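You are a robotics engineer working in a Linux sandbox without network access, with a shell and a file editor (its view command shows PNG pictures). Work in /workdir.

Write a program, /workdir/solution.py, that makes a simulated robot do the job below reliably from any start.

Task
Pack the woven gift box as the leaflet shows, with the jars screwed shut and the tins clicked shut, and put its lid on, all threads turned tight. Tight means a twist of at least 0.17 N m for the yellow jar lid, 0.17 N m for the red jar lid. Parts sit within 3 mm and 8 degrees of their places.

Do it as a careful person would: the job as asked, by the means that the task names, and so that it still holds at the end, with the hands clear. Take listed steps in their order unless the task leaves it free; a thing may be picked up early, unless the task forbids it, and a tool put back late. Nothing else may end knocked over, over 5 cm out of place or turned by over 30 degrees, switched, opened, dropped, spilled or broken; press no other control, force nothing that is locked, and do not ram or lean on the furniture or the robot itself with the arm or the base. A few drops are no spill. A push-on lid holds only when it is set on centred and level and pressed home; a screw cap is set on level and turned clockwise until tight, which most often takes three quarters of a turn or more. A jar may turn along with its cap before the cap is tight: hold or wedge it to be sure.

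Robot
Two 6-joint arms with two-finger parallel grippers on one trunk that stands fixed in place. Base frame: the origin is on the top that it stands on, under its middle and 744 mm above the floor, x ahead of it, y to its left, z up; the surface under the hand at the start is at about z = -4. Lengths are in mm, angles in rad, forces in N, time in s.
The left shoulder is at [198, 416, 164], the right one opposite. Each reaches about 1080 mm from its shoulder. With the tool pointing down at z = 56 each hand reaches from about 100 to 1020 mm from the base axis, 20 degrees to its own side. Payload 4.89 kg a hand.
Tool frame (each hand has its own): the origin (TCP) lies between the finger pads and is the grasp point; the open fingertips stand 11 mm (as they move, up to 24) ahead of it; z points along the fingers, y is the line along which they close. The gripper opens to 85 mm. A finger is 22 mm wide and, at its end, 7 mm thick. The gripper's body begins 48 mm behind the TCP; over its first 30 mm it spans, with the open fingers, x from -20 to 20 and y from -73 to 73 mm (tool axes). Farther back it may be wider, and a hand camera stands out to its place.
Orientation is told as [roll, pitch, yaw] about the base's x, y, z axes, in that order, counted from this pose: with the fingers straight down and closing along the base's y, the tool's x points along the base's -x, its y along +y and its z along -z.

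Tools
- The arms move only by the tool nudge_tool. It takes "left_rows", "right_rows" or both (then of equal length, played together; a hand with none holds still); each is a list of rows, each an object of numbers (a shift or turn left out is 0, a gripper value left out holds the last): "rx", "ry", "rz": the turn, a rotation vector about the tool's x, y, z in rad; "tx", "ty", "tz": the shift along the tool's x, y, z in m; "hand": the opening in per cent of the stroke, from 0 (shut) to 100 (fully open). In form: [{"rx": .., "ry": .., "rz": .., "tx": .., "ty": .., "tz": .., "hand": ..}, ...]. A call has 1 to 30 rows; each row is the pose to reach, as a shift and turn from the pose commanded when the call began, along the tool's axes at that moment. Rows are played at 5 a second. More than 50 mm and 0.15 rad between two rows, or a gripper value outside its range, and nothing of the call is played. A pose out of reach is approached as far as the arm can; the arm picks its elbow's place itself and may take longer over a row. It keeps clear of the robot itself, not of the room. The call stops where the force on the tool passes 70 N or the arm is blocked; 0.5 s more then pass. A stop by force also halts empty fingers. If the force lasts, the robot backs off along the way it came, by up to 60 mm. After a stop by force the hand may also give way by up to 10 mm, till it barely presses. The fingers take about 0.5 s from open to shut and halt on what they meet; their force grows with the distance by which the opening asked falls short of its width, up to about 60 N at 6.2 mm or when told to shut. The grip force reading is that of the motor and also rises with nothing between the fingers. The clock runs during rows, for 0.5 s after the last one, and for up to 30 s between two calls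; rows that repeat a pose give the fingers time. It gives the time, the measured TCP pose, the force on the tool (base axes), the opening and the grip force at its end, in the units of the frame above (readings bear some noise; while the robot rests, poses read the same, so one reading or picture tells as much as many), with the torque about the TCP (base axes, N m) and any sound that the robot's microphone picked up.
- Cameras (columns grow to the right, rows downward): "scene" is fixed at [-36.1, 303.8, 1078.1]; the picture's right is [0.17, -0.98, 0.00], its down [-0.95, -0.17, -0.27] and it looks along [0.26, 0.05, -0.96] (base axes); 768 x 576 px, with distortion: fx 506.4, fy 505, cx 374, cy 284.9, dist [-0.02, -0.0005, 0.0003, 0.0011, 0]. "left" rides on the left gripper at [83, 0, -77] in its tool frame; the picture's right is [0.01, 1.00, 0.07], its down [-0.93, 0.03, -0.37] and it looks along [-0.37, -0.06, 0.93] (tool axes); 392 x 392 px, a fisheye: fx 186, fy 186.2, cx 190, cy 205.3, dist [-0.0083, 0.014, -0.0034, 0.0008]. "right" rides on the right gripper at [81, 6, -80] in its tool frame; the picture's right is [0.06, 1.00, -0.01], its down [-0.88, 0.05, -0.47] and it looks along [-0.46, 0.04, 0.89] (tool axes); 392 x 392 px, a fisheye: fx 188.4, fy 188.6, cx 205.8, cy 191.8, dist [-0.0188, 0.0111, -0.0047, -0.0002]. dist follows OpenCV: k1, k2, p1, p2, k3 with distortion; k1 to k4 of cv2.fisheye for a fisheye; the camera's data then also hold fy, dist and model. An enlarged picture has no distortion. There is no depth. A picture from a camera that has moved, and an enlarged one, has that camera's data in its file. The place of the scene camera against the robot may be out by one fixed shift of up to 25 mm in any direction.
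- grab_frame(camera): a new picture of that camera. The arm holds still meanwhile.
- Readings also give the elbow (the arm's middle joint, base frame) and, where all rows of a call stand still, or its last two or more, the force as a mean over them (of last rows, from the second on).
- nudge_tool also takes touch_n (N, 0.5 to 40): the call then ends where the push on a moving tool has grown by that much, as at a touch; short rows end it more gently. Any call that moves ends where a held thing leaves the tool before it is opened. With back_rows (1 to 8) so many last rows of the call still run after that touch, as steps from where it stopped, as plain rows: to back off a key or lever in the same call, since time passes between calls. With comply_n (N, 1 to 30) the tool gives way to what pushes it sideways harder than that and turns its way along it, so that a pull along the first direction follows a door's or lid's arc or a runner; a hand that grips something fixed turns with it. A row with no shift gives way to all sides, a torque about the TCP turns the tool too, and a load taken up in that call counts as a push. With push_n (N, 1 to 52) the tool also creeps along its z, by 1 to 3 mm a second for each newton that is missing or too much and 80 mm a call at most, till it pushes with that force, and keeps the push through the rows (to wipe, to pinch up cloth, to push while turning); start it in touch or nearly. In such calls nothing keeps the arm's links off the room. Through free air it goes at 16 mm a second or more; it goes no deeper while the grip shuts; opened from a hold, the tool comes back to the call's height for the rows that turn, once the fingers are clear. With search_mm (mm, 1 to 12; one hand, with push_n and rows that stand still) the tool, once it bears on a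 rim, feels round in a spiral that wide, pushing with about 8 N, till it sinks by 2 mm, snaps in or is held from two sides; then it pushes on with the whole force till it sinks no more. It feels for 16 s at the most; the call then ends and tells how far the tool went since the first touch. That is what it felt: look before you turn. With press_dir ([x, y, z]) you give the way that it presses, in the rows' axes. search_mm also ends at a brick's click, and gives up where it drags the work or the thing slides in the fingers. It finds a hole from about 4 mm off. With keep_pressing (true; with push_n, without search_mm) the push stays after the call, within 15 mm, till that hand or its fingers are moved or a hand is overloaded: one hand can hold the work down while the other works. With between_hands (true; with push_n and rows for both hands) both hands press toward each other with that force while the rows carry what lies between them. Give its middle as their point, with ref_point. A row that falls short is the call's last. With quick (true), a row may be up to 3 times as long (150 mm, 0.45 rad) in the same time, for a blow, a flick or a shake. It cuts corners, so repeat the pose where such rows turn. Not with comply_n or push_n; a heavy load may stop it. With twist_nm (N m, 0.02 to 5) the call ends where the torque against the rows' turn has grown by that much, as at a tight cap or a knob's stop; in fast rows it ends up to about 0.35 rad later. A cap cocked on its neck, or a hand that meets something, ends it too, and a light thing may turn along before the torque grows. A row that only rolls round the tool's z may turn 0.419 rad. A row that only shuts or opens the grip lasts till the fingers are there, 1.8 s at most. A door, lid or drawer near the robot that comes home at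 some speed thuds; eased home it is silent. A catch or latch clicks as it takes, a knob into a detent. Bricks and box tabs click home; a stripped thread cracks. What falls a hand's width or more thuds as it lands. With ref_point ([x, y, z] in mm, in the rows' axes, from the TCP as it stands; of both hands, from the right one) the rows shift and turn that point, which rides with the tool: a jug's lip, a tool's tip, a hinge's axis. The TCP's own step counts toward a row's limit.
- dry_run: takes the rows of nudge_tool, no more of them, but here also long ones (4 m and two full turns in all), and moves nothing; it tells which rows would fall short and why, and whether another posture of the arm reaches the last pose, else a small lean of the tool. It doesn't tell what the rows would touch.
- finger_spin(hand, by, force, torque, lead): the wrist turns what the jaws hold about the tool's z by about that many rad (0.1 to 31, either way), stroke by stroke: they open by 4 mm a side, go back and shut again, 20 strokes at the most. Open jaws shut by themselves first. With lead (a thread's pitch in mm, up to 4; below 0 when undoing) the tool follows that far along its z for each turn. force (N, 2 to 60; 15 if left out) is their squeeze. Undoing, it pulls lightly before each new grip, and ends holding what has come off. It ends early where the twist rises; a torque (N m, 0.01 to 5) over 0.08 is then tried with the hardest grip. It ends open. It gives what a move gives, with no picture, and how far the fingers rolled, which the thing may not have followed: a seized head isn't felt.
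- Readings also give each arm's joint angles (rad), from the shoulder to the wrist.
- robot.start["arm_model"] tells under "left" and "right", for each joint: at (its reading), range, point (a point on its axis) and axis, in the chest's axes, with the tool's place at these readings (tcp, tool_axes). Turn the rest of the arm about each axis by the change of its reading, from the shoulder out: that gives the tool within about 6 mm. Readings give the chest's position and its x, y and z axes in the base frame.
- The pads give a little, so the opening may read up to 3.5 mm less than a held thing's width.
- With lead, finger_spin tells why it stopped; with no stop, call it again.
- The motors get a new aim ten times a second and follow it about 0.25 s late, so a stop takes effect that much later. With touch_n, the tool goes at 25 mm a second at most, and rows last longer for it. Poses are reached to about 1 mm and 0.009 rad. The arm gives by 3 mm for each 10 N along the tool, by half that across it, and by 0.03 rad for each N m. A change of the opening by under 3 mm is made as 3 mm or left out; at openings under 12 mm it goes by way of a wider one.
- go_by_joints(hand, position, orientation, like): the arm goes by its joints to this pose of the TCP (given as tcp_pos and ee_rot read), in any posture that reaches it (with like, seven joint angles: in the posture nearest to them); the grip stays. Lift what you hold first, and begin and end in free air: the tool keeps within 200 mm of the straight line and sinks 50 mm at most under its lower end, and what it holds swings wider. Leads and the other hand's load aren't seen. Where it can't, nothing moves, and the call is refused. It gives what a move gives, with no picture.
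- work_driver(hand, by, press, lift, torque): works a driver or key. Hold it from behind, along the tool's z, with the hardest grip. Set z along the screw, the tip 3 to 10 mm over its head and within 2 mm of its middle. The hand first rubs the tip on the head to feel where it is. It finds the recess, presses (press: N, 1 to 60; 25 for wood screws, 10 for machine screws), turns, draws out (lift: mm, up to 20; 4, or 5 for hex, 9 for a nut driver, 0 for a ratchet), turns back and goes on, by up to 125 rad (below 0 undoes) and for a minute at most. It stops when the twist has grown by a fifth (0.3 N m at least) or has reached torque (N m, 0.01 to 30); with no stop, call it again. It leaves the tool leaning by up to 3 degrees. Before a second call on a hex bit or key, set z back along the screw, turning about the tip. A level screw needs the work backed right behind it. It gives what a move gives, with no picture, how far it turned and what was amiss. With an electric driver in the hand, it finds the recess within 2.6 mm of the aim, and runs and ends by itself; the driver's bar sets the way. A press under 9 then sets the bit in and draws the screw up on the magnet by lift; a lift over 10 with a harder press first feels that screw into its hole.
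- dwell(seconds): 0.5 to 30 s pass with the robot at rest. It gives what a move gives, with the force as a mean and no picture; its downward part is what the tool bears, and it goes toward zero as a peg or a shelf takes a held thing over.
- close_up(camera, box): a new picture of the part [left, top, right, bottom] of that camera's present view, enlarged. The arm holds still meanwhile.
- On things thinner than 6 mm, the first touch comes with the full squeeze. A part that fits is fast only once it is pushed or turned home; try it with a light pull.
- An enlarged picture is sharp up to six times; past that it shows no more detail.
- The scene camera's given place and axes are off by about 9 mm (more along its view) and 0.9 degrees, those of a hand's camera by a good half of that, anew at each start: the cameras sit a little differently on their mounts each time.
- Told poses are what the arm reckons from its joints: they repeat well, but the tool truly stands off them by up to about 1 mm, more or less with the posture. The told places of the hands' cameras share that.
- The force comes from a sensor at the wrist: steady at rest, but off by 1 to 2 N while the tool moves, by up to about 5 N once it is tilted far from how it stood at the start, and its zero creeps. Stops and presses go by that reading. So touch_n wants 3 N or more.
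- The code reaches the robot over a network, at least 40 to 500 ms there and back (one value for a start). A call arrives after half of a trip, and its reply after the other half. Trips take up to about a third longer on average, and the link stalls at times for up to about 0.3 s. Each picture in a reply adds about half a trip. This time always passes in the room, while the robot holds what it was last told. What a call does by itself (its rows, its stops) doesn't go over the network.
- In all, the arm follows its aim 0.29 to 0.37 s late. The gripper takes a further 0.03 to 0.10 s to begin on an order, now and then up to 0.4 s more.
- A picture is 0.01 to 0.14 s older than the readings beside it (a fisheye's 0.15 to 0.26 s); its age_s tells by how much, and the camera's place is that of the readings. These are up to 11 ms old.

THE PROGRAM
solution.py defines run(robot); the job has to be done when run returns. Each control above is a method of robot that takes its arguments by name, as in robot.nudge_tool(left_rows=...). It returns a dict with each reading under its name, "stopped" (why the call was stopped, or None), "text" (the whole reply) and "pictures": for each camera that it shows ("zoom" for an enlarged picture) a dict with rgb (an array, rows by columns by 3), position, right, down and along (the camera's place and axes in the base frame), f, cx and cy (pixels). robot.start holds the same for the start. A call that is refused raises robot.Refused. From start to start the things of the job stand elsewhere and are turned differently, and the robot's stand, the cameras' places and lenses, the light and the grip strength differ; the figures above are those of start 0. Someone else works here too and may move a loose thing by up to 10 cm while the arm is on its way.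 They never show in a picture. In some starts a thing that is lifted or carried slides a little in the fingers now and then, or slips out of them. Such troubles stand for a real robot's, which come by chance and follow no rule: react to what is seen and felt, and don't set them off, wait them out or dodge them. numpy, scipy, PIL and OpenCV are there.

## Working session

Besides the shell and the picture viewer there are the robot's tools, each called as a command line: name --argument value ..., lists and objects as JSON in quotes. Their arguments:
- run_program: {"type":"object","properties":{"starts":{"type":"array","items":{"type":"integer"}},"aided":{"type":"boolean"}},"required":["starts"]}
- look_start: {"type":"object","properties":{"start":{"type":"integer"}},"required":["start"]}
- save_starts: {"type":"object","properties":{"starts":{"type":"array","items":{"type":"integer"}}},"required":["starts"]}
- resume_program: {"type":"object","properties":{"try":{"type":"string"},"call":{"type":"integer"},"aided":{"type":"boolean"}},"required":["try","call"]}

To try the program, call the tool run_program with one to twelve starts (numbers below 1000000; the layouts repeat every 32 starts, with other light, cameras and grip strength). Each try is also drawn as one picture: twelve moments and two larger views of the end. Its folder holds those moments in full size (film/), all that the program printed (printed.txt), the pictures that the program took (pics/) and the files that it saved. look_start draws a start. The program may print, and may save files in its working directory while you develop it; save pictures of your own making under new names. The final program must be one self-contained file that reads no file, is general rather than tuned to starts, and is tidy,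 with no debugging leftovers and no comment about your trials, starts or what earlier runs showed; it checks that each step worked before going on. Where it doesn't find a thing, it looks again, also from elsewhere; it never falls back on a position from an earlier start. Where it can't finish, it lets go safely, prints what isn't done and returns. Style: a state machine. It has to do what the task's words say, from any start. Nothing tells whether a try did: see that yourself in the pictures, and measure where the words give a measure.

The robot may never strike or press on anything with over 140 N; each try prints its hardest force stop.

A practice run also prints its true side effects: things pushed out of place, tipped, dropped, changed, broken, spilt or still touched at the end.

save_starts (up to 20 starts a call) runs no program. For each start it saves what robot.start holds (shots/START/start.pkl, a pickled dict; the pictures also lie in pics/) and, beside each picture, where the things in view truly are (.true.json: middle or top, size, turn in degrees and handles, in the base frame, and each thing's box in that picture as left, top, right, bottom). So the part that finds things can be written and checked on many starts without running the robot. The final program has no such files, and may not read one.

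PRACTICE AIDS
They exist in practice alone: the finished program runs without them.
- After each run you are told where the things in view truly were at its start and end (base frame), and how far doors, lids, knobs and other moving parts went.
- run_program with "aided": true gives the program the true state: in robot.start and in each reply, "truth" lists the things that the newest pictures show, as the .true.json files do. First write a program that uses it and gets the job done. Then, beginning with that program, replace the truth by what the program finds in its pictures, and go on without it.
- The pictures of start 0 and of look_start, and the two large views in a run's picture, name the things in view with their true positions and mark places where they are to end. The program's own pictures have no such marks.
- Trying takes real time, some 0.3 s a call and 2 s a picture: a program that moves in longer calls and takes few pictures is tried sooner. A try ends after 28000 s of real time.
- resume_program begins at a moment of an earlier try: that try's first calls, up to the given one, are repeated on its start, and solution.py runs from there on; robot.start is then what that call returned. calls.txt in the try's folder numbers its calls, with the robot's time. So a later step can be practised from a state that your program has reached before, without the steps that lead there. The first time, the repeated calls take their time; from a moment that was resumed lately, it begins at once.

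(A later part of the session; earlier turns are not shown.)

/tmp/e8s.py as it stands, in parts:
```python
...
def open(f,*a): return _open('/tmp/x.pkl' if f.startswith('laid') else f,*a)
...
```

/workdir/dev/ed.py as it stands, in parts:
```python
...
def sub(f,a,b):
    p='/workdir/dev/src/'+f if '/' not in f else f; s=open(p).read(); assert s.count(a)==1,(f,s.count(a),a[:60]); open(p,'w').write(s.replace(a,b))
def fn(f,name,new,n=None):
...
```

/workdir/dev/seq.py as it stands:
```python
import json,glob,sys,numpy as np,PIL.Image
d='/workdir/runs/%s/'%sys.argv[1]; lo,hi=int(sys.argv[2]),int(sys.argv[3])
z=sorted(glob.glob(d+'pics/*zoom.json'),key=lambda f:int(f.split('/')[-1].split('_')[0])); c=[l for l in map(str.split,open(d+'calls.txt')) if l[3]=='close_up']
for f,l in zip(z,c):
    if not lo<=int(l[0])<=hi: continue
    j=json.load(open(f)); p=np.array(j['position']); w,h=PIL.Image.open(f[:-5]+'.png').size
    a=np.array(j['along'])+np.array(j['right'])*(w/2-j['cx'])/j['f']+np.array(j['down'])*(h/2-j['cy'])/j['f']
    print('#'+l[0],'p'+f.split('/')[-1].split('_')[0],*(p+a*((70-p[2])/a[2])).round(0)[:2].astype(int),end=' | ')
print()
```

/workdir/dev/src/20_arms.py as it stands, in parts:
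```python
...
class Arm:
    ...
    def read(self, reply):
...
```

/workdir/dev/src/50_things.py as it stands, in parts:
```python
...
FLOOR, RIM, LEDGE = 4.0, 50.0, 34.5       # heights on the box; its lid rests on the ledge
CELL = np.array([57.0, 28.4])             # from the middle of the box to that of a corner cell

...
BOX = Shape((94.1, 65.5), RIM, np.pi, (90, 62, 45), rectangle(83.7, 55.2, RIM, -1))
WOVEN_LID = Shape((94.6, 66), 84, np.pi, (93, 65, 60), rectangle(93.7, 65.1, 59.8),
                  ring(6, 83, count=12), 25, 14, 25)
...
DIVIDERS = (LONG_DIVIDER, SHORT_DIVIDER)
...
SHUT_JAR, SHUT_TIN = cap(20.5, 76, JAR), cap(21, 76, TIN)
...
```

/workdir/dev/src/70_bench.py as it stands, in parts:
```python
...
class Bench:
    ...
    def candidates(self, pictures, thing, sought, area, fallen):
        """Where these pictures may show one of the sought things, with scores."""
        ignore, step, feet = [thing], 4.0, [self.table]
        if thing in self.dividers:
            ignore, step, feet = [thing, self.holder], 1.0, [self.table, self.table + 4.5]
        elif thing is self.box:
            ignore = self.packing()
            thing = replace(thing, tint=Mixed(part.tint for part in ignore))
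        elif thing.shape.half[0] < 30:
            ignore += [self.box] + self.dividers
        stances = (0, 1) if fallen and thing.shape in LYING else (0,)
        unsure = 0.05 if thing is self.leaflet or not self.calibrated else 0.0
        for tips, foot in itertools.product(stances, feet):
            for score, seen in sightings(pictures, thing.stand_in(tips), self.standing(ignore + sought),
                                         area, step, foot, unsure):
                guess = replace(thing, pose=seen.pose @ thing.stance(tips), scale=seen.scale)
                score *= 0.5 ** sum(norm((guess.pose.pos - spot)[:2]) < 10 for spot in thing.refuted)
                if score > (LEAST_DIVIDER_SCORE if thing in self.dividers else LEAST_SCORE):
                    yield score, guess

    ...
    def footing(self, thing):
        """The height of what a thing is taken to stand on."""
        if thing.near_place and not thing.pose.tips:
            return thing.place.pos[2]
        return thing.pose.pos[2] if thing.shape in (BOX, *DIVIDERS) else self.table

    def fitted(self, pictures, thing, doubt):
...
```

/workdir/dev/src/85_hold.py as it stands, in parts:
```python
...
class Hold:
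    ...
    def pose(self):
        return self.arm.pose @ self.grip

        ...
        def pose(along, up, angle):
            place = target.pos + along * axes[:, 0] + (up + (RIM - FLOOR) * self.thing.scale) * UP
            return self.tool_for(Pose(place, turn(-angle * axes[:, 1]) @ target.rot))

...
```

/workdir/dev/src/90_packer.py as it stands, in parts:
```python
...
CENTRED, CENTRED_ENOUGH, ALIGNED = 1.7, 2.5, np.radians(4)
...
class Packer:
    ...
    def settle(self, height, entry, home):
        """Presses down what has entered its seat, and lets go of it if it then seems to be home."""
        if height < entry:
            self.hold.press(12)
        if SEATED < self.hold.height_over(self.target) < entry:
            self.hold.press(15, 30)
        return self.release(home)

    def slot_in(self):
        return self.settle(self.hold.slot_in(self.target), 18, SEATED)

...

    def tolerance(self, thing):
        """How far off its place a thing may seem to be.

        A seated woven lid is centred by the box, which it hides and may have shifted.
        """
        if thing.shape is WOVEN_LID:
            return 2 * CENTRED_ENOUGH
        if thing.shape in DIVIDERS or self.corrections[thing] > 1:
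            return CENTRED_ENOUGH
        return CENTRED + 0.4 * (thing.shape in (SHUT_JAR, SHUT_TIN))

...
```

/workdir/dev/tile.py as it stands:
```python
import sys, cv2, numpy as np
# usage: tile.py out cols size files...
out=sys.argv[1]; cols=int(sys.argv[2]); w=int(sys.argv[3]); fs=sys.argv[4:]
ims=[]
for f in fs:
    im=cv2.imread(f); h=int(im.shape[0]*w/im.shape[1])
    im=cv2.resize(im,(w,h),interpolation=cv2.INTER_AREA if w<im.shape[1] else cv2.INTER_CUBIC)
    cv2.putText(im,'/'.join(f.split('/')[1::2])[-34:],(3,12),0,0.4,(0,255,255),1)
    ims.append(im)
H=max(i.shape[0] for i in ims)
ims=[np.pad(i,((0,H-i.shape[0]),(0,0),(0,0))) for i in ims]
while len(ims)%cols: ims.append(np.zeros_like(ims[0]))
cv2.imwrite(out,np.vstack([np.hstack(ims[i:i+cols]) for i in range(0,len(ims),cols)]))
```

View /tmp/t.png

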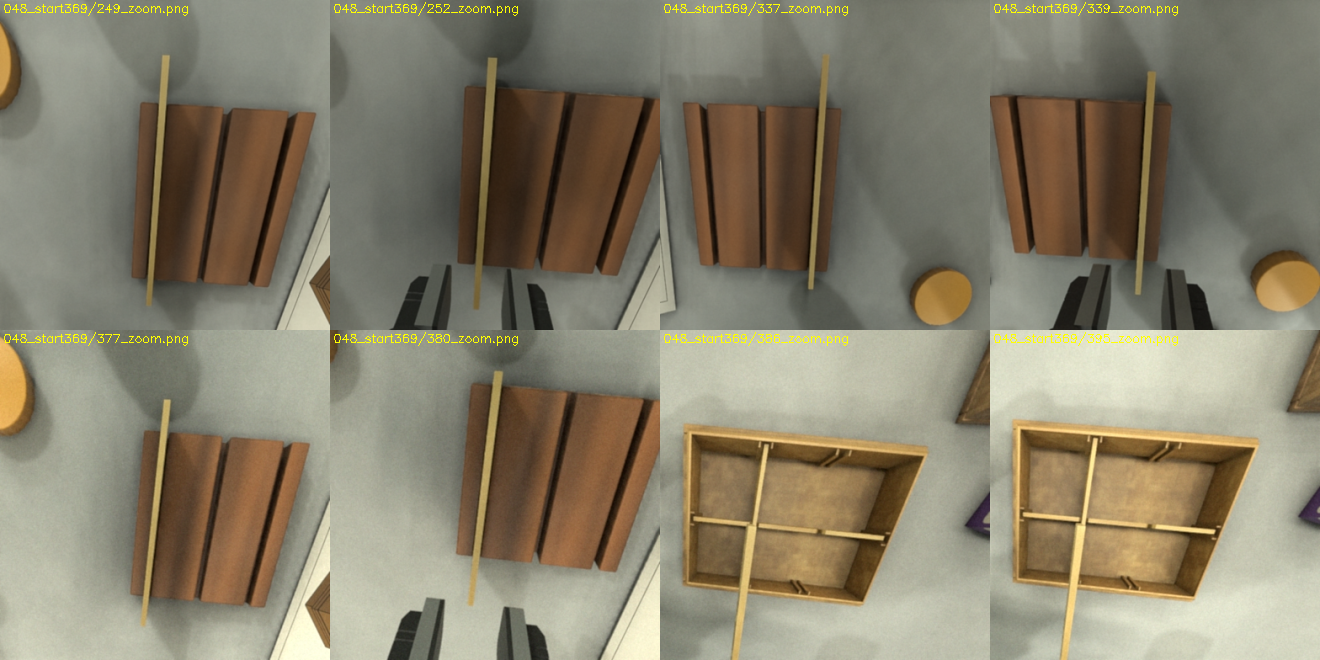

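```bash
cd /workdir && python3 - <<'E'
exec(open('dev/ed.py').read())
sub('50_things.py','''CELL = np.array([57.0, 28.4]) ''','''SLOT_FLOOR = 4.5                          # the height at which a divider stands in its holder
CELL = np.array([57.0, 28.4]) ''')
sub('70_bench.py','[self.table, self.table + 4.5]','[self.table, self.table + SLOT_FLOOR]')
sub('70_bench.py','''        return thing.pose.pos[2] if thing.shape in (BOX, *DIVIDERS) else self.table
''','''        if thing.shape in (BOX, *DIVIDERS):
            return min(thing.pose.pos[2], self.table + SLOT_FLOOR)
        return self.table
''')
sub('90_packer.py','self.settle(self.hold.slot_in(self.target), 18, SEATED)','self.settle(self.hold.slot_in(self.target), 18, 7)')
fn('90_packer.py','tolerance','''
    def tolerance(self, thing):
        """How far off its place a thing may seem to be. The box itself centres its dividers and its lid."""
        if thing.shape in (WOVEN_LID, *DIVIDERS):
            return 2 * CENTRED_ENOUGH
        if self.corrections[thing] > 1:
            return CENTRED_ENOUGH
        return CENTRED + 0.4 * (thing.shape in (SHUT_JAR, SHUT_TIN))
''')
E
dev/build.sh; rm -rf dev/src_051; cp -r dev/src dev/src_051
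sed -n 20,159p dev/src/10_head.py; sed -n 68,362p dev/src/20_arms.py
```

```text
2511 solution.py
from scipy.optimize import least_squares, linear_sum_assignment
from scipy.sparse import coo_matrix
from scipy.sparse.csgraph import connected_components
from scipy.spatial import ConvexHull
from scipy.spatial.transform import Rotation


class Setback(Exception):
    """A step did not work out; it may be tried again."""


class Blocked(Setback):
    """An arm did not get to where it was sent."""


class Slipped(Setback):
    """The held thing has left the fingers."""


class Missing(Setback):
    """A thing is not where it was last seen."""

    def __init__(self, thing, sign="is not where it was last seen"):
        super().__init__(f"the {thing.name} {sign}")
        self.thing = thing


SETBACKS = (Setback, ValueError, IndexError)      # a picture that shows too little can fail a fit


# ---------------------------------------------------------------- geometry

UP = np.array([0.0, 0.0, 1.0])
FINGERS_DOWN = np.diag([-1.0, 1.0, -1.0])


def norm(v):
    return np.linalg.norm(v, axis=-1)


def unit(v):
    return v / (norm(v)[..., None] + 1e-12)


def wrap(angle, period=2 * np.pi):
    return (angle + period / 2) % period - period / 2


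def heading(yaw):
    return np.stack([np.cos(yaw), np.sin(yaw), np.zeros_like(yaw)], -1)


def turn(rotvec):
    return Rotation.from_rotvec(rotvec).as_matrix()


def turn_vector(matrix):
    return Rotation.from_matrix(matrix).as_rotvec()


def at_height(point, z):
    return np.array([point[0], point[1], z], float)


class Pose(namedtuple("Pose", "pos rot")):
    """A place and three axes."""

    @staticmethod
    def down(pos, yaw, lean=0.0):
        """The tool pointing down, its fingertips swung ahead by lean."""
        return Pose(np.array(pos, float), turn(UP * yaw) @ turn([0, -lean, 0]) @ FINGERS_DOWN)

    @staticmethod
    def upright(pos, yaw=0.0):
        return Pose(np.array(pos, float), turn(UP * yaw))

    @staticmethod
    def tipped(pos, yaw, tips):
        """A thing that has been tipped over toward yaw so many times."""
        return Pose(np.array(pos, float), turn(UP * yaw) @ turn([0, tips * np.pi / 2, 0]))

    def __matmul__(self, inner):
        return Pose(self.to_base(inner.pos), self.rot @ inner.rot)

    def inverse(self):
        return Pose(-self.pos @ self.rot, self.rot.T)

    def shifted(self, shift):
        return Pose(self.pos + shift, self.rot)

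    def at_height(self, z):
        return Pose(at_height(self.pos, z), self.rot)

    def turned(self, yaw):
        return Pose(self.pos, turn(UP * yaw) @ self.rot)

    def to_base(self, points):
        return self.pos + np.asarray(points) @ self.rot.T

    def to_local(self, points):
        return (np.asarray(points) - self.pos) @ self.rot

    def ahead(self, distance):
        return self.shifted(distance * self.rot[:, 2])

    def apart(self, other):
        """The distance to another pose, with a turn counted as at the rim of the gripper."""
        return norm(self.pos - other.pos) + 50 * norm(turn_vector(self.rot.T @ other.rot))

    @property
    def tips(self):
        """0 for a thing that stands, 1 for one on its side, 2 for one upside down."""
        return 1 - round(self.rot[2, 2])

    def at_rest(self):
        """The nearest pose in which a thing rests on level ground."""
        ahead = self.rot @ turn([0, -self.tips * np.pi / 2, 0])[:, 0]
        return Pose.tipped(self.pos, np.arctan2(ahead[1], ahead[0]), self.tips)

    @property
    def lean(self):
        """The angle between the z axis and the vertical."""
        return np.arccos(min(abs(self.rot[2, 2]), 1.0))

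    @property
    def bearing(self):
        """Where the x axis points, seen from above."""
        return np.arctan2(self.rot[1, 0], self.rot[0, 0])

    def split(self):
        """The tool's orientation as a yaw followed by a lean about a level axis."""
        z, w = Rotation.from_matrix(self.rot @ FINGERS_DOWN).as_quat()[2:]
        yaw = wrap(2 * np.arctan2(z, w))
        return yaw, turn_vector(turn(-UP * yaw) @ self.rot @ FINGERS_DOWN)

    @property
    def yaw(self):
        return self.split()[0]


            out = local - self.half
        return norm(np.maximum(out, 0)) + np.minimum(out.max(-1), 0) - balls[..., 3]


class Arm:
    """One arm: its last readings, the pose it was told to hold, and its kinematics."""

    def __init__(self, side, start):
        self.side = side
        self.mirror = 1.0 if side == "right" else -1.0
        self.base = np.array([60.0, -420.0 * self.mirror, 0.0])
        self.read(start)
        self.aim = self.pose
        self.aim_samples = [1, 1]
        self.load = NO_LOAD
        self.barred = []          # poses that it has failed to get to

    def read(self, reply):
        side = self.side
        rot = Rotation.from_euler("xyz", reply[side + "_ee_rot"]).as_matrix() @ FINGERS_DOWN
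        self.pose = Pose(np.array(reply[side + "_tcp_pos"], float), rot)
        self.joints = np.delete(reply[side + "_joint angles"], 2)
        self.opening = reply[side + "_grip_width"]
        self.squeeze = reply[side + "_gripper_force"]
        self.force = np.array(reply.get(side + "_mean force", reply[side + "_contact_force"]))
        self.torque = np.array(reply[side + "_ft_torque"])

    def solve(self, pos, rot):
        """The joint angles, elbow up, for poses; nan where they are out of reach."""
        flip = np.array([1.0, self.mirror, 1.0])
        tool_x, tool_z = rot[..., 0] * flip, rot[..., 2] * flip
        wrist = (pos - self.base) * flip - TOOL_LENGTH * tool_z - SHOULDER_HEIGHT * UP
        with np.errstate(invalid="ignore"):
            swing = (np.arctan2(wrist[..., 1], wrist[..., 0])
                     - np.arcsin(WRIST_ASIDE / norm(wrist[..., :2])))
            ahead, aside = heading(swing), heading(swing + np.pi / 2)
            bend = np.arccos((tool_z * aside).sum(-1))
            pitch = np.arctan2(-(tool_z * ahead).sum(-1), -tool_z[..., 2])
            out = (wrist * ahead).sum(-1) - WRIST_AHEAD * np.cos(pitch)
            rise = wrist[..., 2] + WRIST_AHEAD * np.sin(pitch)
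            elbow = np.arccos((out ** 2 + rise ** 2 - UPPER_ARM ** 2 - FOREARM ** 2)
                              / (2 * UPPER_ARM * FOREARM))
        shoulder = np.arctan2(out, rise) - np.arctan2(FOREARM * np.sin(elbow),
                                                      UPPER_ARM + FOREARM * np.cos(elbow))
        back = np.sin(pitch)[..., None] * UP - np.cos(pitch)[..., None] * ahead
        roll = np.arctan2((tool_x * np.cross(tool_z, back)).sum(-1), (tool_x * back).sum(-1))
        joints = np.stack([wrap(swing), shoulder, elbow, shoulder + elbow - pitch, bend, roll], -1)
        within = ((joints >= JOINT_LOW) & (joints <= JOINT_HIGH)).all(-1) & (wrist_reach(joints) > LEAST_REACH)
        return np.where(within[..., None], joints, np.nan)

    @property
    def in_posture(self):
        """Whether the arm stands as solve has it: elbow up, the wrist ahead and not flipped."""
        beyond = self.joints - np.clip(self.joints, JOINT_LOW, JOINT_HIGH)
        return wrist_reach(self.joints) > 0 and np.abs(beyond).max() < 0.15

    def links(self, joints):
        """The ends of the capsules that cover the arm, from its foot to the gripper's body."""
        swing, shoulder, elbow, wrist, bend = (joints[..., i, None] for i in range(5))
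        ahead = heading(self.mirror * swing[..., 0])
        aside = heading(self.mirror * (swing[..., 0] + np.pi / 2))

        def tipped(angle):
            return np.sin(angle) * ahead + np.cos(angle) * UP

        pitch = shoulder + elbow - wrist
        outward = tipped(pitch + np.pi / 2)
        tool_z = np.cos(bend) * aside - np.sin(bend) * tipped(pitch)
        foot = np.broadcast_to(self.base, ahead.shape)
        top = foot + SHOULDER_HEIGHT * UP
        knee = top + UPPER_ARM * tipped(shoulder)
        first = knee + FOREARM * tipped(shoulder + elbow)
        second = first + WRIST_ASIDE * aside
        third = second + WRIST_AHEAD * outward
        starts = [foot, top, top + 138 * aside, knee + 152 * aside, knee + 7 * aside,
                  first - 12 * aside, second - 18 * outward, third - 18 * tool_z]
        ends = [top + 10 * UP, top + 152 * aside, knee + 138 * aside, knee + 7 * aside,
                first + 7 * aside, second, third, third + 125 * tool_z]
        return np.stack(starts, -2), np.stack(ends, -2)

    def link_balls(self, joints, first=0):
        """Balls that cover the links from the given one outward."""
        starts, ends = self.links(joints)
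        link = np.repeat(np.arange(len(LINK_BALLS)), LINK_BALLS)
        share = np.concatenate([np.linspace(0, 1, n) for n in LINK_BALLS])[link >= first, None]
        link = link[link >= first]
        centres = starts[..., link, :] * (1 - share) + ends[..., link, :] * share
        radii = np.broadcast_to(LINK_RADII[link, None], centres.shape[:-1] + (1,))
        return np.concatenate([centres, radii], -1)

    def polar(self, pose):
        """A pose as the arm's swing, its reach, the height and the tool's yaw against the arm."""
        rel = (pose.pos - self.base) * [1, self.mirror, 1]
        reach = np.sqrt(max(rel[0] ** 2 + rel[1] ** 2 - WRIST_ASIDE ** 2, 1.0))
        swing = wrap(np.arctan2(rel[1], rel[0]) - np.arctan2(WRIST_ASIDE, reach))
        return np.array([swing, reach, rel[2], wrap(pose.yaw - self.mirror * swing)])

    def polar_point(self, swing, reach, height):
        rel = np.asarray(reach)[..., None] * heading(swing) + WRIST_ASIDE * heading(swing + np.pi / 2)
        return self.base + rel * [1, self.mirror, 1] + np.asarray(height)[..., None] * UP


def placed_balls(balls, pos, rot):
    """Balls of the tool frame in the base frame, for one pose or many."""
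    centres = pos[..., None, :] + np.einsum("...ij,mj->...mi", rot, balls[:, :3])
    return np.concatenate([centres, np.broadcast_to(balls[:, 3:], centres.shape[:-1] + (1,))], -1)


def stacked(poses):
    return np.array([p.pos for p in poses]), np.array([p.rot for p in poses])


def eased(steps):
    """Shares of a way that start and end slowly, none longer than 1 / steps."""
    count = int(np.ceil(steps)) + (2 if steps > 0.4 else 1)
    lengths = np.minimum(1.0, 0.5 * np.minimum(np.arange(1, count + 1), np.arange(count, 0, -1)))
    return np.cumsum(lengths) / lengths.sum()


def straight(start, goal, step=44.0):
    """Poses along the straight way to goal."""
    shift, spin = goal.pos - start.pos, turn_vector(goal.rot @ start.rot.T)
    return [Pose(start.pos + share * shift, turn(share * spin) @ start.rot)
            for share in eased(max(norm(shift) / step, norm(spin) / 0.13))]


def swept(arm, start, goal, summit, bulge=0.0):
    """Poses along a way that swings round the arm's foot, at least this high and further out by bulge."""
    a, b = arm.polar(start), arm.polar(goal)
    for polar, pose in ((a, start), (b, goal)):
        roll = np.nan_to_num(arm.solve(*pose)[5], nan=-arm.mirror * polar[3])
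        polar[3] = wrap(polar[3] + arm.mirror * roll) - arm.mirror * roll
    leans = start.split()[1], goal.split()[1]
    misses = start.pos - arm.polar_point(*a[:3]), goal.pos - arm.polar_point(*b[:3])

    def poses(share):
        s = share[:, None]
        swing, reach, height, yaw = (a + s * (b - a)).T
        arch = np.sin(np.pi * share)
        height = height + np.maximum(summit - height, 0) * np.minimum(1, 1.5 * arch)
        pos = arm.polar_point(swing, reach + bulge * arch, height)
        rot = (turn((yaw + arm.mirror * swing)[:, None] * UP)
               @ turn(leans[0] + s * (leans[1] - leans[0])) @ FINGERS_DOWN)
        return pos + misses[0] + s * (misses[1] - misses[0]), rot

    fine = np.linspace(0, 1, 60)
    pos, rot = poses(fine)
    spins = norm(turn_vector(rot[1:] @ rot[:-1].transpose(0, 2, 1)))
    cost = np.r_[0, np.cumsum(np.maximum(norm(np.diff(pos, axis=0)) / 44, spins / 0.13) + 1e-6)]
    return [Pose(*p) for p in zip(*poses(np.interp(eased(cost[-1]) * cost[-1], cost, fine)))]


# ---------------------------------------------------------------- moving

CRUISE = 260.0                    # a height over whatever else may stand about
CLOSEST, ROOMY = 8.0, 50.0        # gaps between the two arms
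PARKS = [(swing, reach, height)
         for reach, height in ((400.0, 330.0), (330.0, 430.0))
         for swing in (-0.4, -0.9, -1.4, -1.9, -2.4, -2.85, 0.0)]
FELL_SHORT = "the rows fell short"


class Rig:
    """Moves the two arms, clear of each other and of the obstacles that it is told of."""

    def __init__(self, robot):
        self.robot = robot
        self.arms = [Arm(side, robot.start) for side in ("left", "right")]
        self.obstacles = lambda ignore: []
        self.clicked = False      # whether a snap has been heard since this was last reset

    def other(self, arm):
        return self.arms[arm is self.arms[0]]

    def call(self, control, **arguments):
        """Calls one of the robot's controls, and takes down the readings and sounds of its reply."""
        try:
            reply = getattr(self.robot, control)(**arguments)
        except self.robot.Refused as refusal:
            raise Setback(f"{control} was refused: {refusal}") from refusal
        if "left_tcp_pos" in reply:
            for arm in self.arms:
                arm.read(reply)
        self.clicked |= any(word in str(reply.get("heard")) for word in ("snap", "click"))
        return reply

    # -- clearance

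    def each_gap(self, arm, poses, opening=None, load=None, ignore=()):
        """For each pose the gaps to the arm itself and to each obstacle; -inf out of reach."""
        pos, rot = stacked(poses)
        joints = arm.solve(pos, rot)
        reached = ~np.isnan(joints[:, 0])
        blocks = self.obstacles(ignore)
        gaps = np.full((len(poses), 3 + len(blocks)), -np.inf)
        if not reached.any():
            return gaps
        joints = joints[reached]
        tool = np.vstack([hand_balls(arm.opening if opening is None else opening),
                          arm.load if load is None else load])
        hand = placed_balls(tool, pos[reached], rot[reached])
        balls = np.concatenate([hand, arm.link_balls(joints, 2)], 1)
        starts, ends = arm.links(joints)
        wrist = np.concatenate([hand, arm.link_balls(joints, 5)], 1)
        found = [capsule_gaps(balls, *TRUNK).min((1, 2)),
                 capsule_gaps(wrist, starts[:, :3], ends[:, :3], LINK_RADII[:3]).min((1, 2)) - 8,
                 capsule_gaps(hand, starts[:, 4:5], ends[:, 4:5], LINK_RADII[4:5]).min((1, 2)) - 8]
        gaps[reached] = np.stack(found + [block.gaps(balls).min(1) for block in blocks], 1)
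        return gaps

    def own_gaps(self, arm, poses, **how):
        return self.each_gap(arm, poses, **how).min(1)

    def strain(self, arm, poses, least=0.0, **how):
        """How cramped each pose is: near 0 with room all round, inf where it cannot be taken."""
        gaps = self.each_gap(arm, poses, **how)
        gaps[:, :3] = (gaps[:, :3] - 6) / 2
        free = (gaps[:, :3].min(1) > 0) & (gaps[:, 3:].min(1) > least)
        pos, rot = stacked(poses)
        joints = arm.solve(pos, rot)
        spare = np.nan_to_num(np.minimum(joints - JOINT_LOW, JOINT_HIGH - joints))
        wrist = np.concatenate([placed_balls(hand_balls(0.0), pos, rot), arm.link_balls(joints, 5)], 1)
        to_other = (norm((wrist[..., :3] - self.other(arm).base)[..., :2]) - wrist[..., 3]).min(1)
        strain = (np.exp(-np.maximum(gaps, -20) / 6).sum(1) + np.exp(-spare / 0.1).sum(1)
                  + np.exp((150 - to_other) / 35) + np.exp((LEAST_REACH - wrist_reach(joints)) / 15))
        for barred in arm.barred:
            strain += (np.exp(-norm(pos - barred.pos) / 60)
                       + [3 * np.exp(-barred.apart(pose) / 40) for pose in poses])
        return np.where(free, strain, np.inf)

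    def can_make_way(self, arm, poses):
        """Whether the other arm can wait somewhere while this one takes these poses."""
        return any(self.mutual_gaps(arm, poses, park).min() > CLOSEST + 4
                   for park in [None] + self.parks(self.other(arm)))

    def mutual_gaps(self, arm, poses, other_pose=None):
        """For each pose the gap to the other arm, as it stands or at the given pose."""
        other = self.other(arm)
        other_joints = other.joints if other_pose is None else other.solve(*other_pose)
        other_hand = placed_balls(np.vstack([hand_balls(other.opening), other.load]),
                                  *(other_pose or other.pose))
        pos, rot = stacked(poses)
        balls = np.concatenate([placed_balls(np.vstack([hand_balls(arm.opening), arm.load]), pos, rot),
                                arm.link_balls(arm.solve(pos, rot), 1)], 1)
        links = capsule_gaps(balls, *other.links(other_joints), LINK_RADII).min((1, 2))
        hands = norm(balls[..., None, :3] - other_hand[:, :3]) - balls[..., None, 3] - other_hand[:, 3]
        return np.nan_to_num(np.minimum(links, hands.min((1, 2))) - 8, nan=-np.inf)

    def gaps(self, arm, poses, other_pose=None, **how):
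        return np.minimum(self.own_gaps(arm, poses, **how), self.mutual_gaps(arm, poses, other_pose) - CLOSEST)

    def parks(self, arm):
        """Poses in which an idle arm may wait, the nearest first."""
        here = arm.polar(arm.pose)[0]
        order = sorted(PARKS, key=lambda park: abs(park[0] - here) + park[2] / 200)
        return [Pose.down(arm.polar_point(*park), arm.mirror * park[0]) for park in order]

    def plan(self, arm, goal, height, other_pose=None):
        """A way to goal that swings over at this height or more; None if there is none."""
        start = arm.aim
        ends = self.gaps(arm, [start, goal], other_pose)
        if ends[1] < -25:
            return None
        best, room = (-np.inf, None), min(15.0 + 5 * len(arm.barred), 35)
        for rise, bulge in itertools.product((0, 30, 60, 110, 190), (0, 70, -70, 160)):
            first, last = (end.at_height(max(end.pos[2], min(start.pos[2], goal.pos[2]) + rise))
                           for end in (start, goal))
            way = ((straight(start, first) if first.pos[2] > start.pos[2] else [])
                   + swept(arm, first, last, height, bulge)
                   + (straight(last, goal) if last.pos[2] > goal.pos[2] else []))
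            places, gaps = stacked(way)[0][:, :2], self.gaps(arm, way, other_pose)
            wanted = np.minimum.reduce([np.full(len(way), room)] + [
                max(gap, -300) - 3 + 0.05 * norm(places - end.pos[:2]) for gap, end in zip(ends, (start, goal))])
            spare = (gaps - wanted).min()
            if spare >= 0:
                return way
            if spare > best[0] and (gaps > np.minimum(wanted, 2)).all():
                best = (spare, way)
        return best[1]

    def plan_both(self, arm, goal, height, then):
        """A way for the other arm to make room, which may be empty, and then one to goal; or None."""
        other = self.other(arm)
        options = [(min(self.mutual_gaps(arm, [goal, *then], park).min(), ROOMY), park)
                   for park in [None] + self.parks(other)]
        for gap, park in sorted(options, key=lambda option: -np.round(option[0] / 5)):
            if gap < CLOSEST or park and self.mutual_gaps(arm, [arm.aim], park)[0] < CLOSEST:
                continue
            way = self.plan(arm, goal, height, park)
            aside = self.plan(other, park, CRUISE) if way and park else []
            if way and aside is not None:
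                return aside, way
        return None

    # -- motion
```

```bash
cd /workdir && sed -n 415,480p dev/src/20_arms.py; cat dev/src/60_finder.py; python3 dev/seq.py 048_start371 108 185
```

```text
                misses[i] = np.zeros(3)
        arm.aim = Pose(goal.pos + misses[0], turn(misses[1]) @ goal.rot)

    def arrive(self, arm, way, **how):
        """Follows a way through free air and checks that its end was reached."""
        stopped = self.follow(arm, way, **how)
        miss = turn_vector(arm.pose.rot @ way[-1].rot.T)
        if stopped or norm(arm.pose.pos - way[-1].pos) > 6 or norm(miss) > 0.04:
            self.give_up(arm, way[-1], stopped or "it ended off the pose")

    @staticmethod
    def give_up(arm, goal, why):
        """Bars a pose, so that another one is tried next."""
        arm.barred.append(goal)
        raise Blocked(f"the {arm.side} arm did not get to {np.round(goal.pos)}: {why}")

    def move(self, arm, goal, step=44.0, **how):
        self.arrive(arm, straight(arm.aim, goal, step), **how)

    def travel(self, arm, goal, height, then=(), **how):
        """Goes to goal over the things on the table, with room for the poses that are to follow."""
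        other = self.other(arm)
        if np.isnan(arm.solve(*goal)[0]):
            raise Blocked(f"the {arm.side} arm does not reach {np.round(goal.pos)}")
        ways = self.plan_both(arm, goal, height, then)
        for remedy, moved in ((self.edge_away, arm), (self.edge_away, other), (self.withdraw, arm)):
            if not ways:
                remedy(moved)
                ways = self.plan_both(arm, goal, min(height, goal.pos[2]), then)
        if not ways:
            self.give_up(arm, goal, "there is no free way")
        try:
            if ways[0]:
                self.arrive(other, ways[0])
            self.arrive(arm, ways[1], **how)
        except Blocked:
            for moved in (other, arm):
                with suppress(Blocked):
                    self.edge_away(moved)
            raise

    def back_out(self, arm, goal, step):
        """Goes straight to goal; if the arm is in its own way there, gets some room instead."""
        try:
            self.move(arm, goal, step)
        except Blocked:
            self.edge_away(arm)

    def edge_away(self, arm):
        """Works an arm out of a tight spot, each step the one that gains the most room."""
        steps = [(18 * unit(np.array(shift)), 0.1 * spin)
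                 for *shift, spin in itertools.product((0, 1, -1), repeat=4)]
        way = [arm.aim]
        for _ in range(14):
            options = [way[-1].shifted(shift).turned(spin) for shift, spin in steps]
            gaps = self.gaps(arm, options)
            if gaps[0] > ROOMY or gaps.max() < gaps[0] + 1:
                break
            way.append(options[gaps.argmax()])
        self.arrive(arm, way)

    def withdraw(self, arm):
        """Takes an arm back to its own side, so that the other one is free to move."""
        way = next(filter(None, (self.plan(arm, park, arm.aim.pos[2]) for park in self.parks(arm))), None)
        if way:
            self.arrive(arm, way)
# ---------------------------------------------------------------- finding things in pictures

WORK_AREA = np.array([[-110.0, -450.0], [700.0, 980.0]])


def colours(pictures, points, facing=None):
    """For each picture the shades at these points, masked where it does not show them well."""
    found = []
    for picture in pictures:
        pixels, sight = picture.project(points), unit(picture.pose.pos - points)
        shown = picture.shows(pixels) & (sight[..., 2] > 0.5)
        if facing is not None:
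            shown &= (sight * facing).sum(-1) > 0
        found.append(np.ma.array(picture.pick(picture.shades, pixels) - picture.cast,
                                 mask=np.repeat(~shown[..., None], 3, -1)))
    return np.ma.stack(found)


def grid(area, step, z):
    xs, ys = (np.arange(low, high, step) for low, high in np.transpose(area))
    return np.stack(np.meshgrid(xs, ys, [z], indexing="ij"), -1)[:, :, 0]


class Ground:
    """The shades all over the table, by which each picture's colour cast is taken out."""

    STEP = 8.0

    def __init__(self, pictures, z):
        self.points = grid(WORK_AREA, self.STEP, z)
        seen = colours(pictures, self.points)
        casts = np.zeros((len(pictures), 1, 1, 3))
        for _ in range(4):
            self.shades = np.ma.median(seen - casts, 0)
            casts = np.ma.median(seen - self.shades, (1, 2), keepdims=True).filled(0)
        ahead = norm(self.points[..., :2] - [280, 150]) < 280
        samples = self.shades[ahead].compressed().reshape(-1, 3)
        grey = np.median(samples, 0)
        for _ in range(8):
            grey = np.average(samples, 0, np.exp(-norm((samples - grey) / [0.3, 0.05, 0.05]) ** 2))
        self.shades -= grey
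        for picture in pictures:
            self.balance(picture)

    @cached_property
    def bare(self):
        """Where nothing but the table's grey was seen."""
        return norm(self.shades.filled(9) / [0.5, 0.12, 0.12]) < 1

    def balance(self, picture):
        change = (colours([picture], self.points)[0] - self.shades)[self.bare]
        picture.cast = picture.cast + np.ma.median(change, 0).filled(0)
        return picture


def likeness(pictures, thing):
    """How well the colours at the thing's pose suit it, from 0 to 1."""
    shape = thing.shape
    inside = thing.points(shape.outline(-shape.margin))
    seen = colours(pictures, inside).compressed().reshape(-1, 3)
    score = thing.tint.match(seen).sum() / (len(seen) + 1)
    if shape.mark is not None:
        mark = shape.mark.placed(thing.pose, thing.scale)
        seen = colours(pictures, mark.points, mark.facing).compressed().reshape(-1, 3)
        score *= min(1.0, 3 * (thing.mark_tint.match(seen).sum() + 0.5) / (len(seen) + 3))
    return score


def top_is_ahead(pictures, lying):
    """Whether the front half of a lying thing's label bears more ink; the bold print is near the top."""
    def ink(side):
        label = hoops(lying.shape.half[1], side * np.arange(2, 12, 0.5)).placed(lying.pose, lying.scale)
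        seen = colours(pictures, label.points, label.facing - 0.3 * UP)
        value = seen[..., 0] + 0.7 * norm(seen[..., 1:])
        return value.std() - value.mean()

    return bool(ink(1) > ink(-1))


def is_hollow(pictures, lid):
    """Whether a cap shows its inside, which is darker than its rim."""
    rim, inside = (colours(pictures, lid.points(lid.shape.outline(-inset)))[..., 0] for inset in (1.2, 3.5))
    return bool(np.ma.median(rim - inside) > 0.11)


def is_covered(pictures, vessel):
    """Whether a vessel's top is all of one shade, as a lid is."""
    seen = colours(pictures, vessel.points([vessel.shape.outline(-inset) for inset in np.arange(3, 13)]))
    return bool(np.ma.median(np.sqrt(seen.var(1).sum(-1))) < 0.09)


def patches(pictures, thing, area, step, foot):
    """Poses at which a patch of the thing's colour and outline stands out, the clearest first."""
    shape, half = thing.shape, np.array(thing.shape.top[:2])
    points = grid(area, step, foot + shape.top[2] * thing.scale)
    seen = colours(pictures, points)
    shown = ~seen.mask[..., 0]
    share = ((thing.tint.match(seen.data) * shown).sum(0) / (shown.sum(0) + 0.3)).astype(np.float32)
    margin = shape.margin
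    yaws = np.arange(0, min(shape.period, np.pi) or 1e-9, 1.5 * margin / half.max())
    reach = int((norm(half) + 4 * margin) * thing.scale / step) + 2
    scores = []
    for yaw in yaws:
        kernel = np.zeros((2 * reach + 1,) * 2, np.float32)
        for side, weight in ((-margin, 1.0), (1.5 * margin, -0.7)):
            cells = np.rint(shape.outline(side) @ turn(UP * yaw).T * thing.scale / step).astype(int)
            np.add.at(kernel, (cells[:, 0] + reach, cells[:, 1] + reach), weight / len(cells))
        scores.append(cv2.filter2D(share, -1, kernel, borderType=cv2.BORDER_CONSTANT))
    best, yaw = np.max(scores, 0), yaws[np.argmax(scores, 0)] - np.pi
    peaks = (best == ndimage.maximum_filter(best, int((half.min() + 20) / step))) & (best > 0.2)
    order = np.argsort(-best[peaks])
    return [(score, Pose.upright(at_height(point, foot), yaw))
            for score, point, yaw in zip(best[peaks][order], points[peaks][order], yaw[peaks][order])]


def sightings(pictures, thing, others, area, step, foot, unsure=0.0):
    """Places where the thing may stand, clear of the others, with their scores; the best first."""
    found = []
    size = norm(thing.shape.edges.points[:, :2]).max()
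    free = freedoms((step, step, 2 if unsure or step < 2 else 0.5), (0, 0, 0.1 * bool(thing.shape.period)), unsure)
    for score, pose in patches(pictures, thing, area, step, foot):
        middle = np.r_[pose.pos + 12 * UP, 0.6 * min(thing.shape.half)]
        if any(other.blocks[0].gaps(middle) < 0 for other in others):
            continue
        near = sorted((p for p in pictures if p.shows(p.project(pose.pos[None] + 30 * UP))[0]),
                      key=lambda p: norm(p.pose.pos - pose.pos))[:6] or pictures
        if size < 50:
            pose = search_edges(near, thing.shape.edges, pose, thing.scale,
                                lattice(*(12 * np.eye(3)[:2]), 1.5), [0 * UP], 1.2)
        reaches = np.geomspace(step + (0.02 + unsure) * size, 0.6 * step, 4)
        fit = fit_edges(near, thing.shape.edges, pose, thing.scale, free, reaches, 0.15 + 0.15 * step)
        guess = replace(thing, pose=fit.pose, scale=fit.scale)
        found.append((np.sqrt(score * likeness(near, guess)) * fit.support * min(len(near) / 2, 1), guess))
        if len(found) == 8:
            break
    return sorted(found, key=lambda item: -item[0])


#108 p132 217 -16 | #110 p135 201 -11 | #111 p136 218 -16 | #114 p139 343 -44 | #116 p141 337 -36 | #126 p153 285 -53 | #128 p155 211 -115 | #130 p157 263 -19 | #132 p159 261 -23 | #135 p163 373 -27 | #137 p165 366 -19 | #143 p171 198 -36 | #145 p174 195 -47 | #159 p189 199 -38 | #160 p190 205 -6 | #162 p193 195 -48 | #163 p194 205 -3 | #165 p196 372 -133 | #167 p198 325 -35 | #169 p200 328 -37 | #171 p202 233 -138 | #173 p204 186 -42 | #175 p207 188 -43 | 
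```

```bash
cd /workdir && d=runs/048_start371/pics; python3 dev/tile.py /tmp/t.png 3 392 $d/141_zoom.png $d/153_zoom.png $d/155_zoom.png $d/157_zoom.png $d/163_zoom.png $d/198_zoom.png; sed -n 114,127p runs/048_start371/calls.txt | awk '{printf "%s:%s%s ",$1,$2,substr($4,1,1)}'; cat dev/exp/e9.py | head -60
```

```text
114:239.4c 115:241.8n 116:241.9c 117:243.6n 118:246.1n 119:247.9n 120:250.1n 121:252.2n 122:253.8n 123:256.3n 124:258.1n 125:261.0n 126:261.1c 127:263.6n 
BLIND=[False]
def lay_down(p,thing):
    b,rig=p.bench,p.rig; home=thing.pose
    opts=[easiest_grasp(b,thing,[(c+2*(a not in b.calibrated),g) for c,g in leaning(a,thing) if abs(g.local.lean-0.77)<0.03]) for a in rig.arms]
    cost,g=min(opts,key=lambda o:o[0]); print('LAY',thing.name,g and g.arm.side,cost)
    if not g: return
    rng=np.random.default_rng(int(abs(home.pos[1]))); lean=np.sign(g.local.rot[2,0])*(np.pi/2-g.local.lean); best=(np.inf,None); arm=g.arm
    for _ in range(10):
        spot=home.pos+rng.uniform(10,60)*heading(rng.uniform(0,7))
        poses=[Pose.down(spot,y,lean)@g.local.inverse() for y in np.arange(12)*np.pi/6+rng.random()]
        poses=[q.shifted(spot-q.ahead(36).pos).at_height(b.table+thing.shape.half[0]*thing.scale) for q in poses]
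        how=dict(opening=g.width+5,ignore=[thing])
        c=rig.strain(arm,[g.tool(q) for q in poses],least=2,**how)+rng.random(12)*0.5+0.5*rig.strain(arm,[g.before(q).shifted(30*UP) for q in poses],**how)
        c+=[np.inf*1 if min(k.gaps(placed_balls(thing.shape.balls()*thing.scale,*q)).min() for k in b.obstacles([thing])[1:])<8 or q.pos[0]<20 else 0 for q in poses]
        if c.min()<best[0] and g._replace(gap=5).has_room(rig,poses[c.argmin()],[thing]): best=(c.min(),poses[c.argmin()])
    t=best[1]
    if not t: return
    p.arm=arm; thing.failed=[0]
    try: h=p.hold=take(b,g,thing)
    finally: thing.failed=[]
    p.aside=True; h.check_grip(); h.raise_to(b.table+90); h.put_down(t); p.let_go(); print('  LAID',thing.summit,thing.pose.rot[:,2])
    b.go(arm,Pose.down(at_height(b.box.pose.pos,200),arm.pose.yaw) if 0 else arm.aim.shifted(60*UP)); thing.pose=home
_m2=Bench.measure
Bench.measure=lambda self,pictures,thing,*a,**k: None if thing.pose.tips and BLIND[0] else _m2(self,pictures,thing,*a,**k)
def flip(p,thing):
    b=p.bench; F=Pose.tipped(thing.shape.height*thing.scale*UP,0,2); print('FLIP',thing.name); home=thing.pose
    for stage in range(2):
        believed=replace(thing,pose=(thing.pose@F).at_rest()); b.held=thing
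        cost,g=min((easiest_grasp(b,believed,[(c+(a not in b.calibrated),g) for c,g in leaning(a,believed) if g.stance.tips<2]) for a in p.rig.arms),key=lambda o:o[0]); b.held=None
        if not g: return
        p.arm=g.arm
        if not stage: b.inspect(p.arm,[thing],g.tool(believed.pose).yaw,b.table+215)
        thing.pose=(thing.pose@F).at_rest(); thing.failed=[0]; BLIND[0]=True
        try: h=p.hold=take(b,g,thing); h.check_grip(); p.aside=True; p.put_aside()
        finally: thing.failed=[]; BLIND[0]=False; thing.pose=(thing.pose@F).at_rest()
    b.go(p.arm,p.arm.aim.shifted(60*UP)); thing.pose=Pose.upright(at_height(thing.pose.pos,b.table))
def main(robot):
    p=Packer(robot); start=int(os.getcwd().split('start')[-1]) if 'start' in os.getcwd() else int(robot.rng.integers(99))
    todo=[('yellow jar','red jar')[start%2],('green tin','blue tin')[start//2%2]]+[[('purple carton','white carton')[start//3%2]],[('yellow lid','red lid','green lid','blue lid')[start//3%4]],[]][start%3]
    _g=Packer.grasp
    def grasp(self):
        t=self.thing
        if t.name not in todo: return _g(self)
        todo.remove(t.name); (flip if 'lid' in t.name else lay_down)(self,t); return State.CHOOSE
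    Packer.grasp=grasp
    p.run()
```

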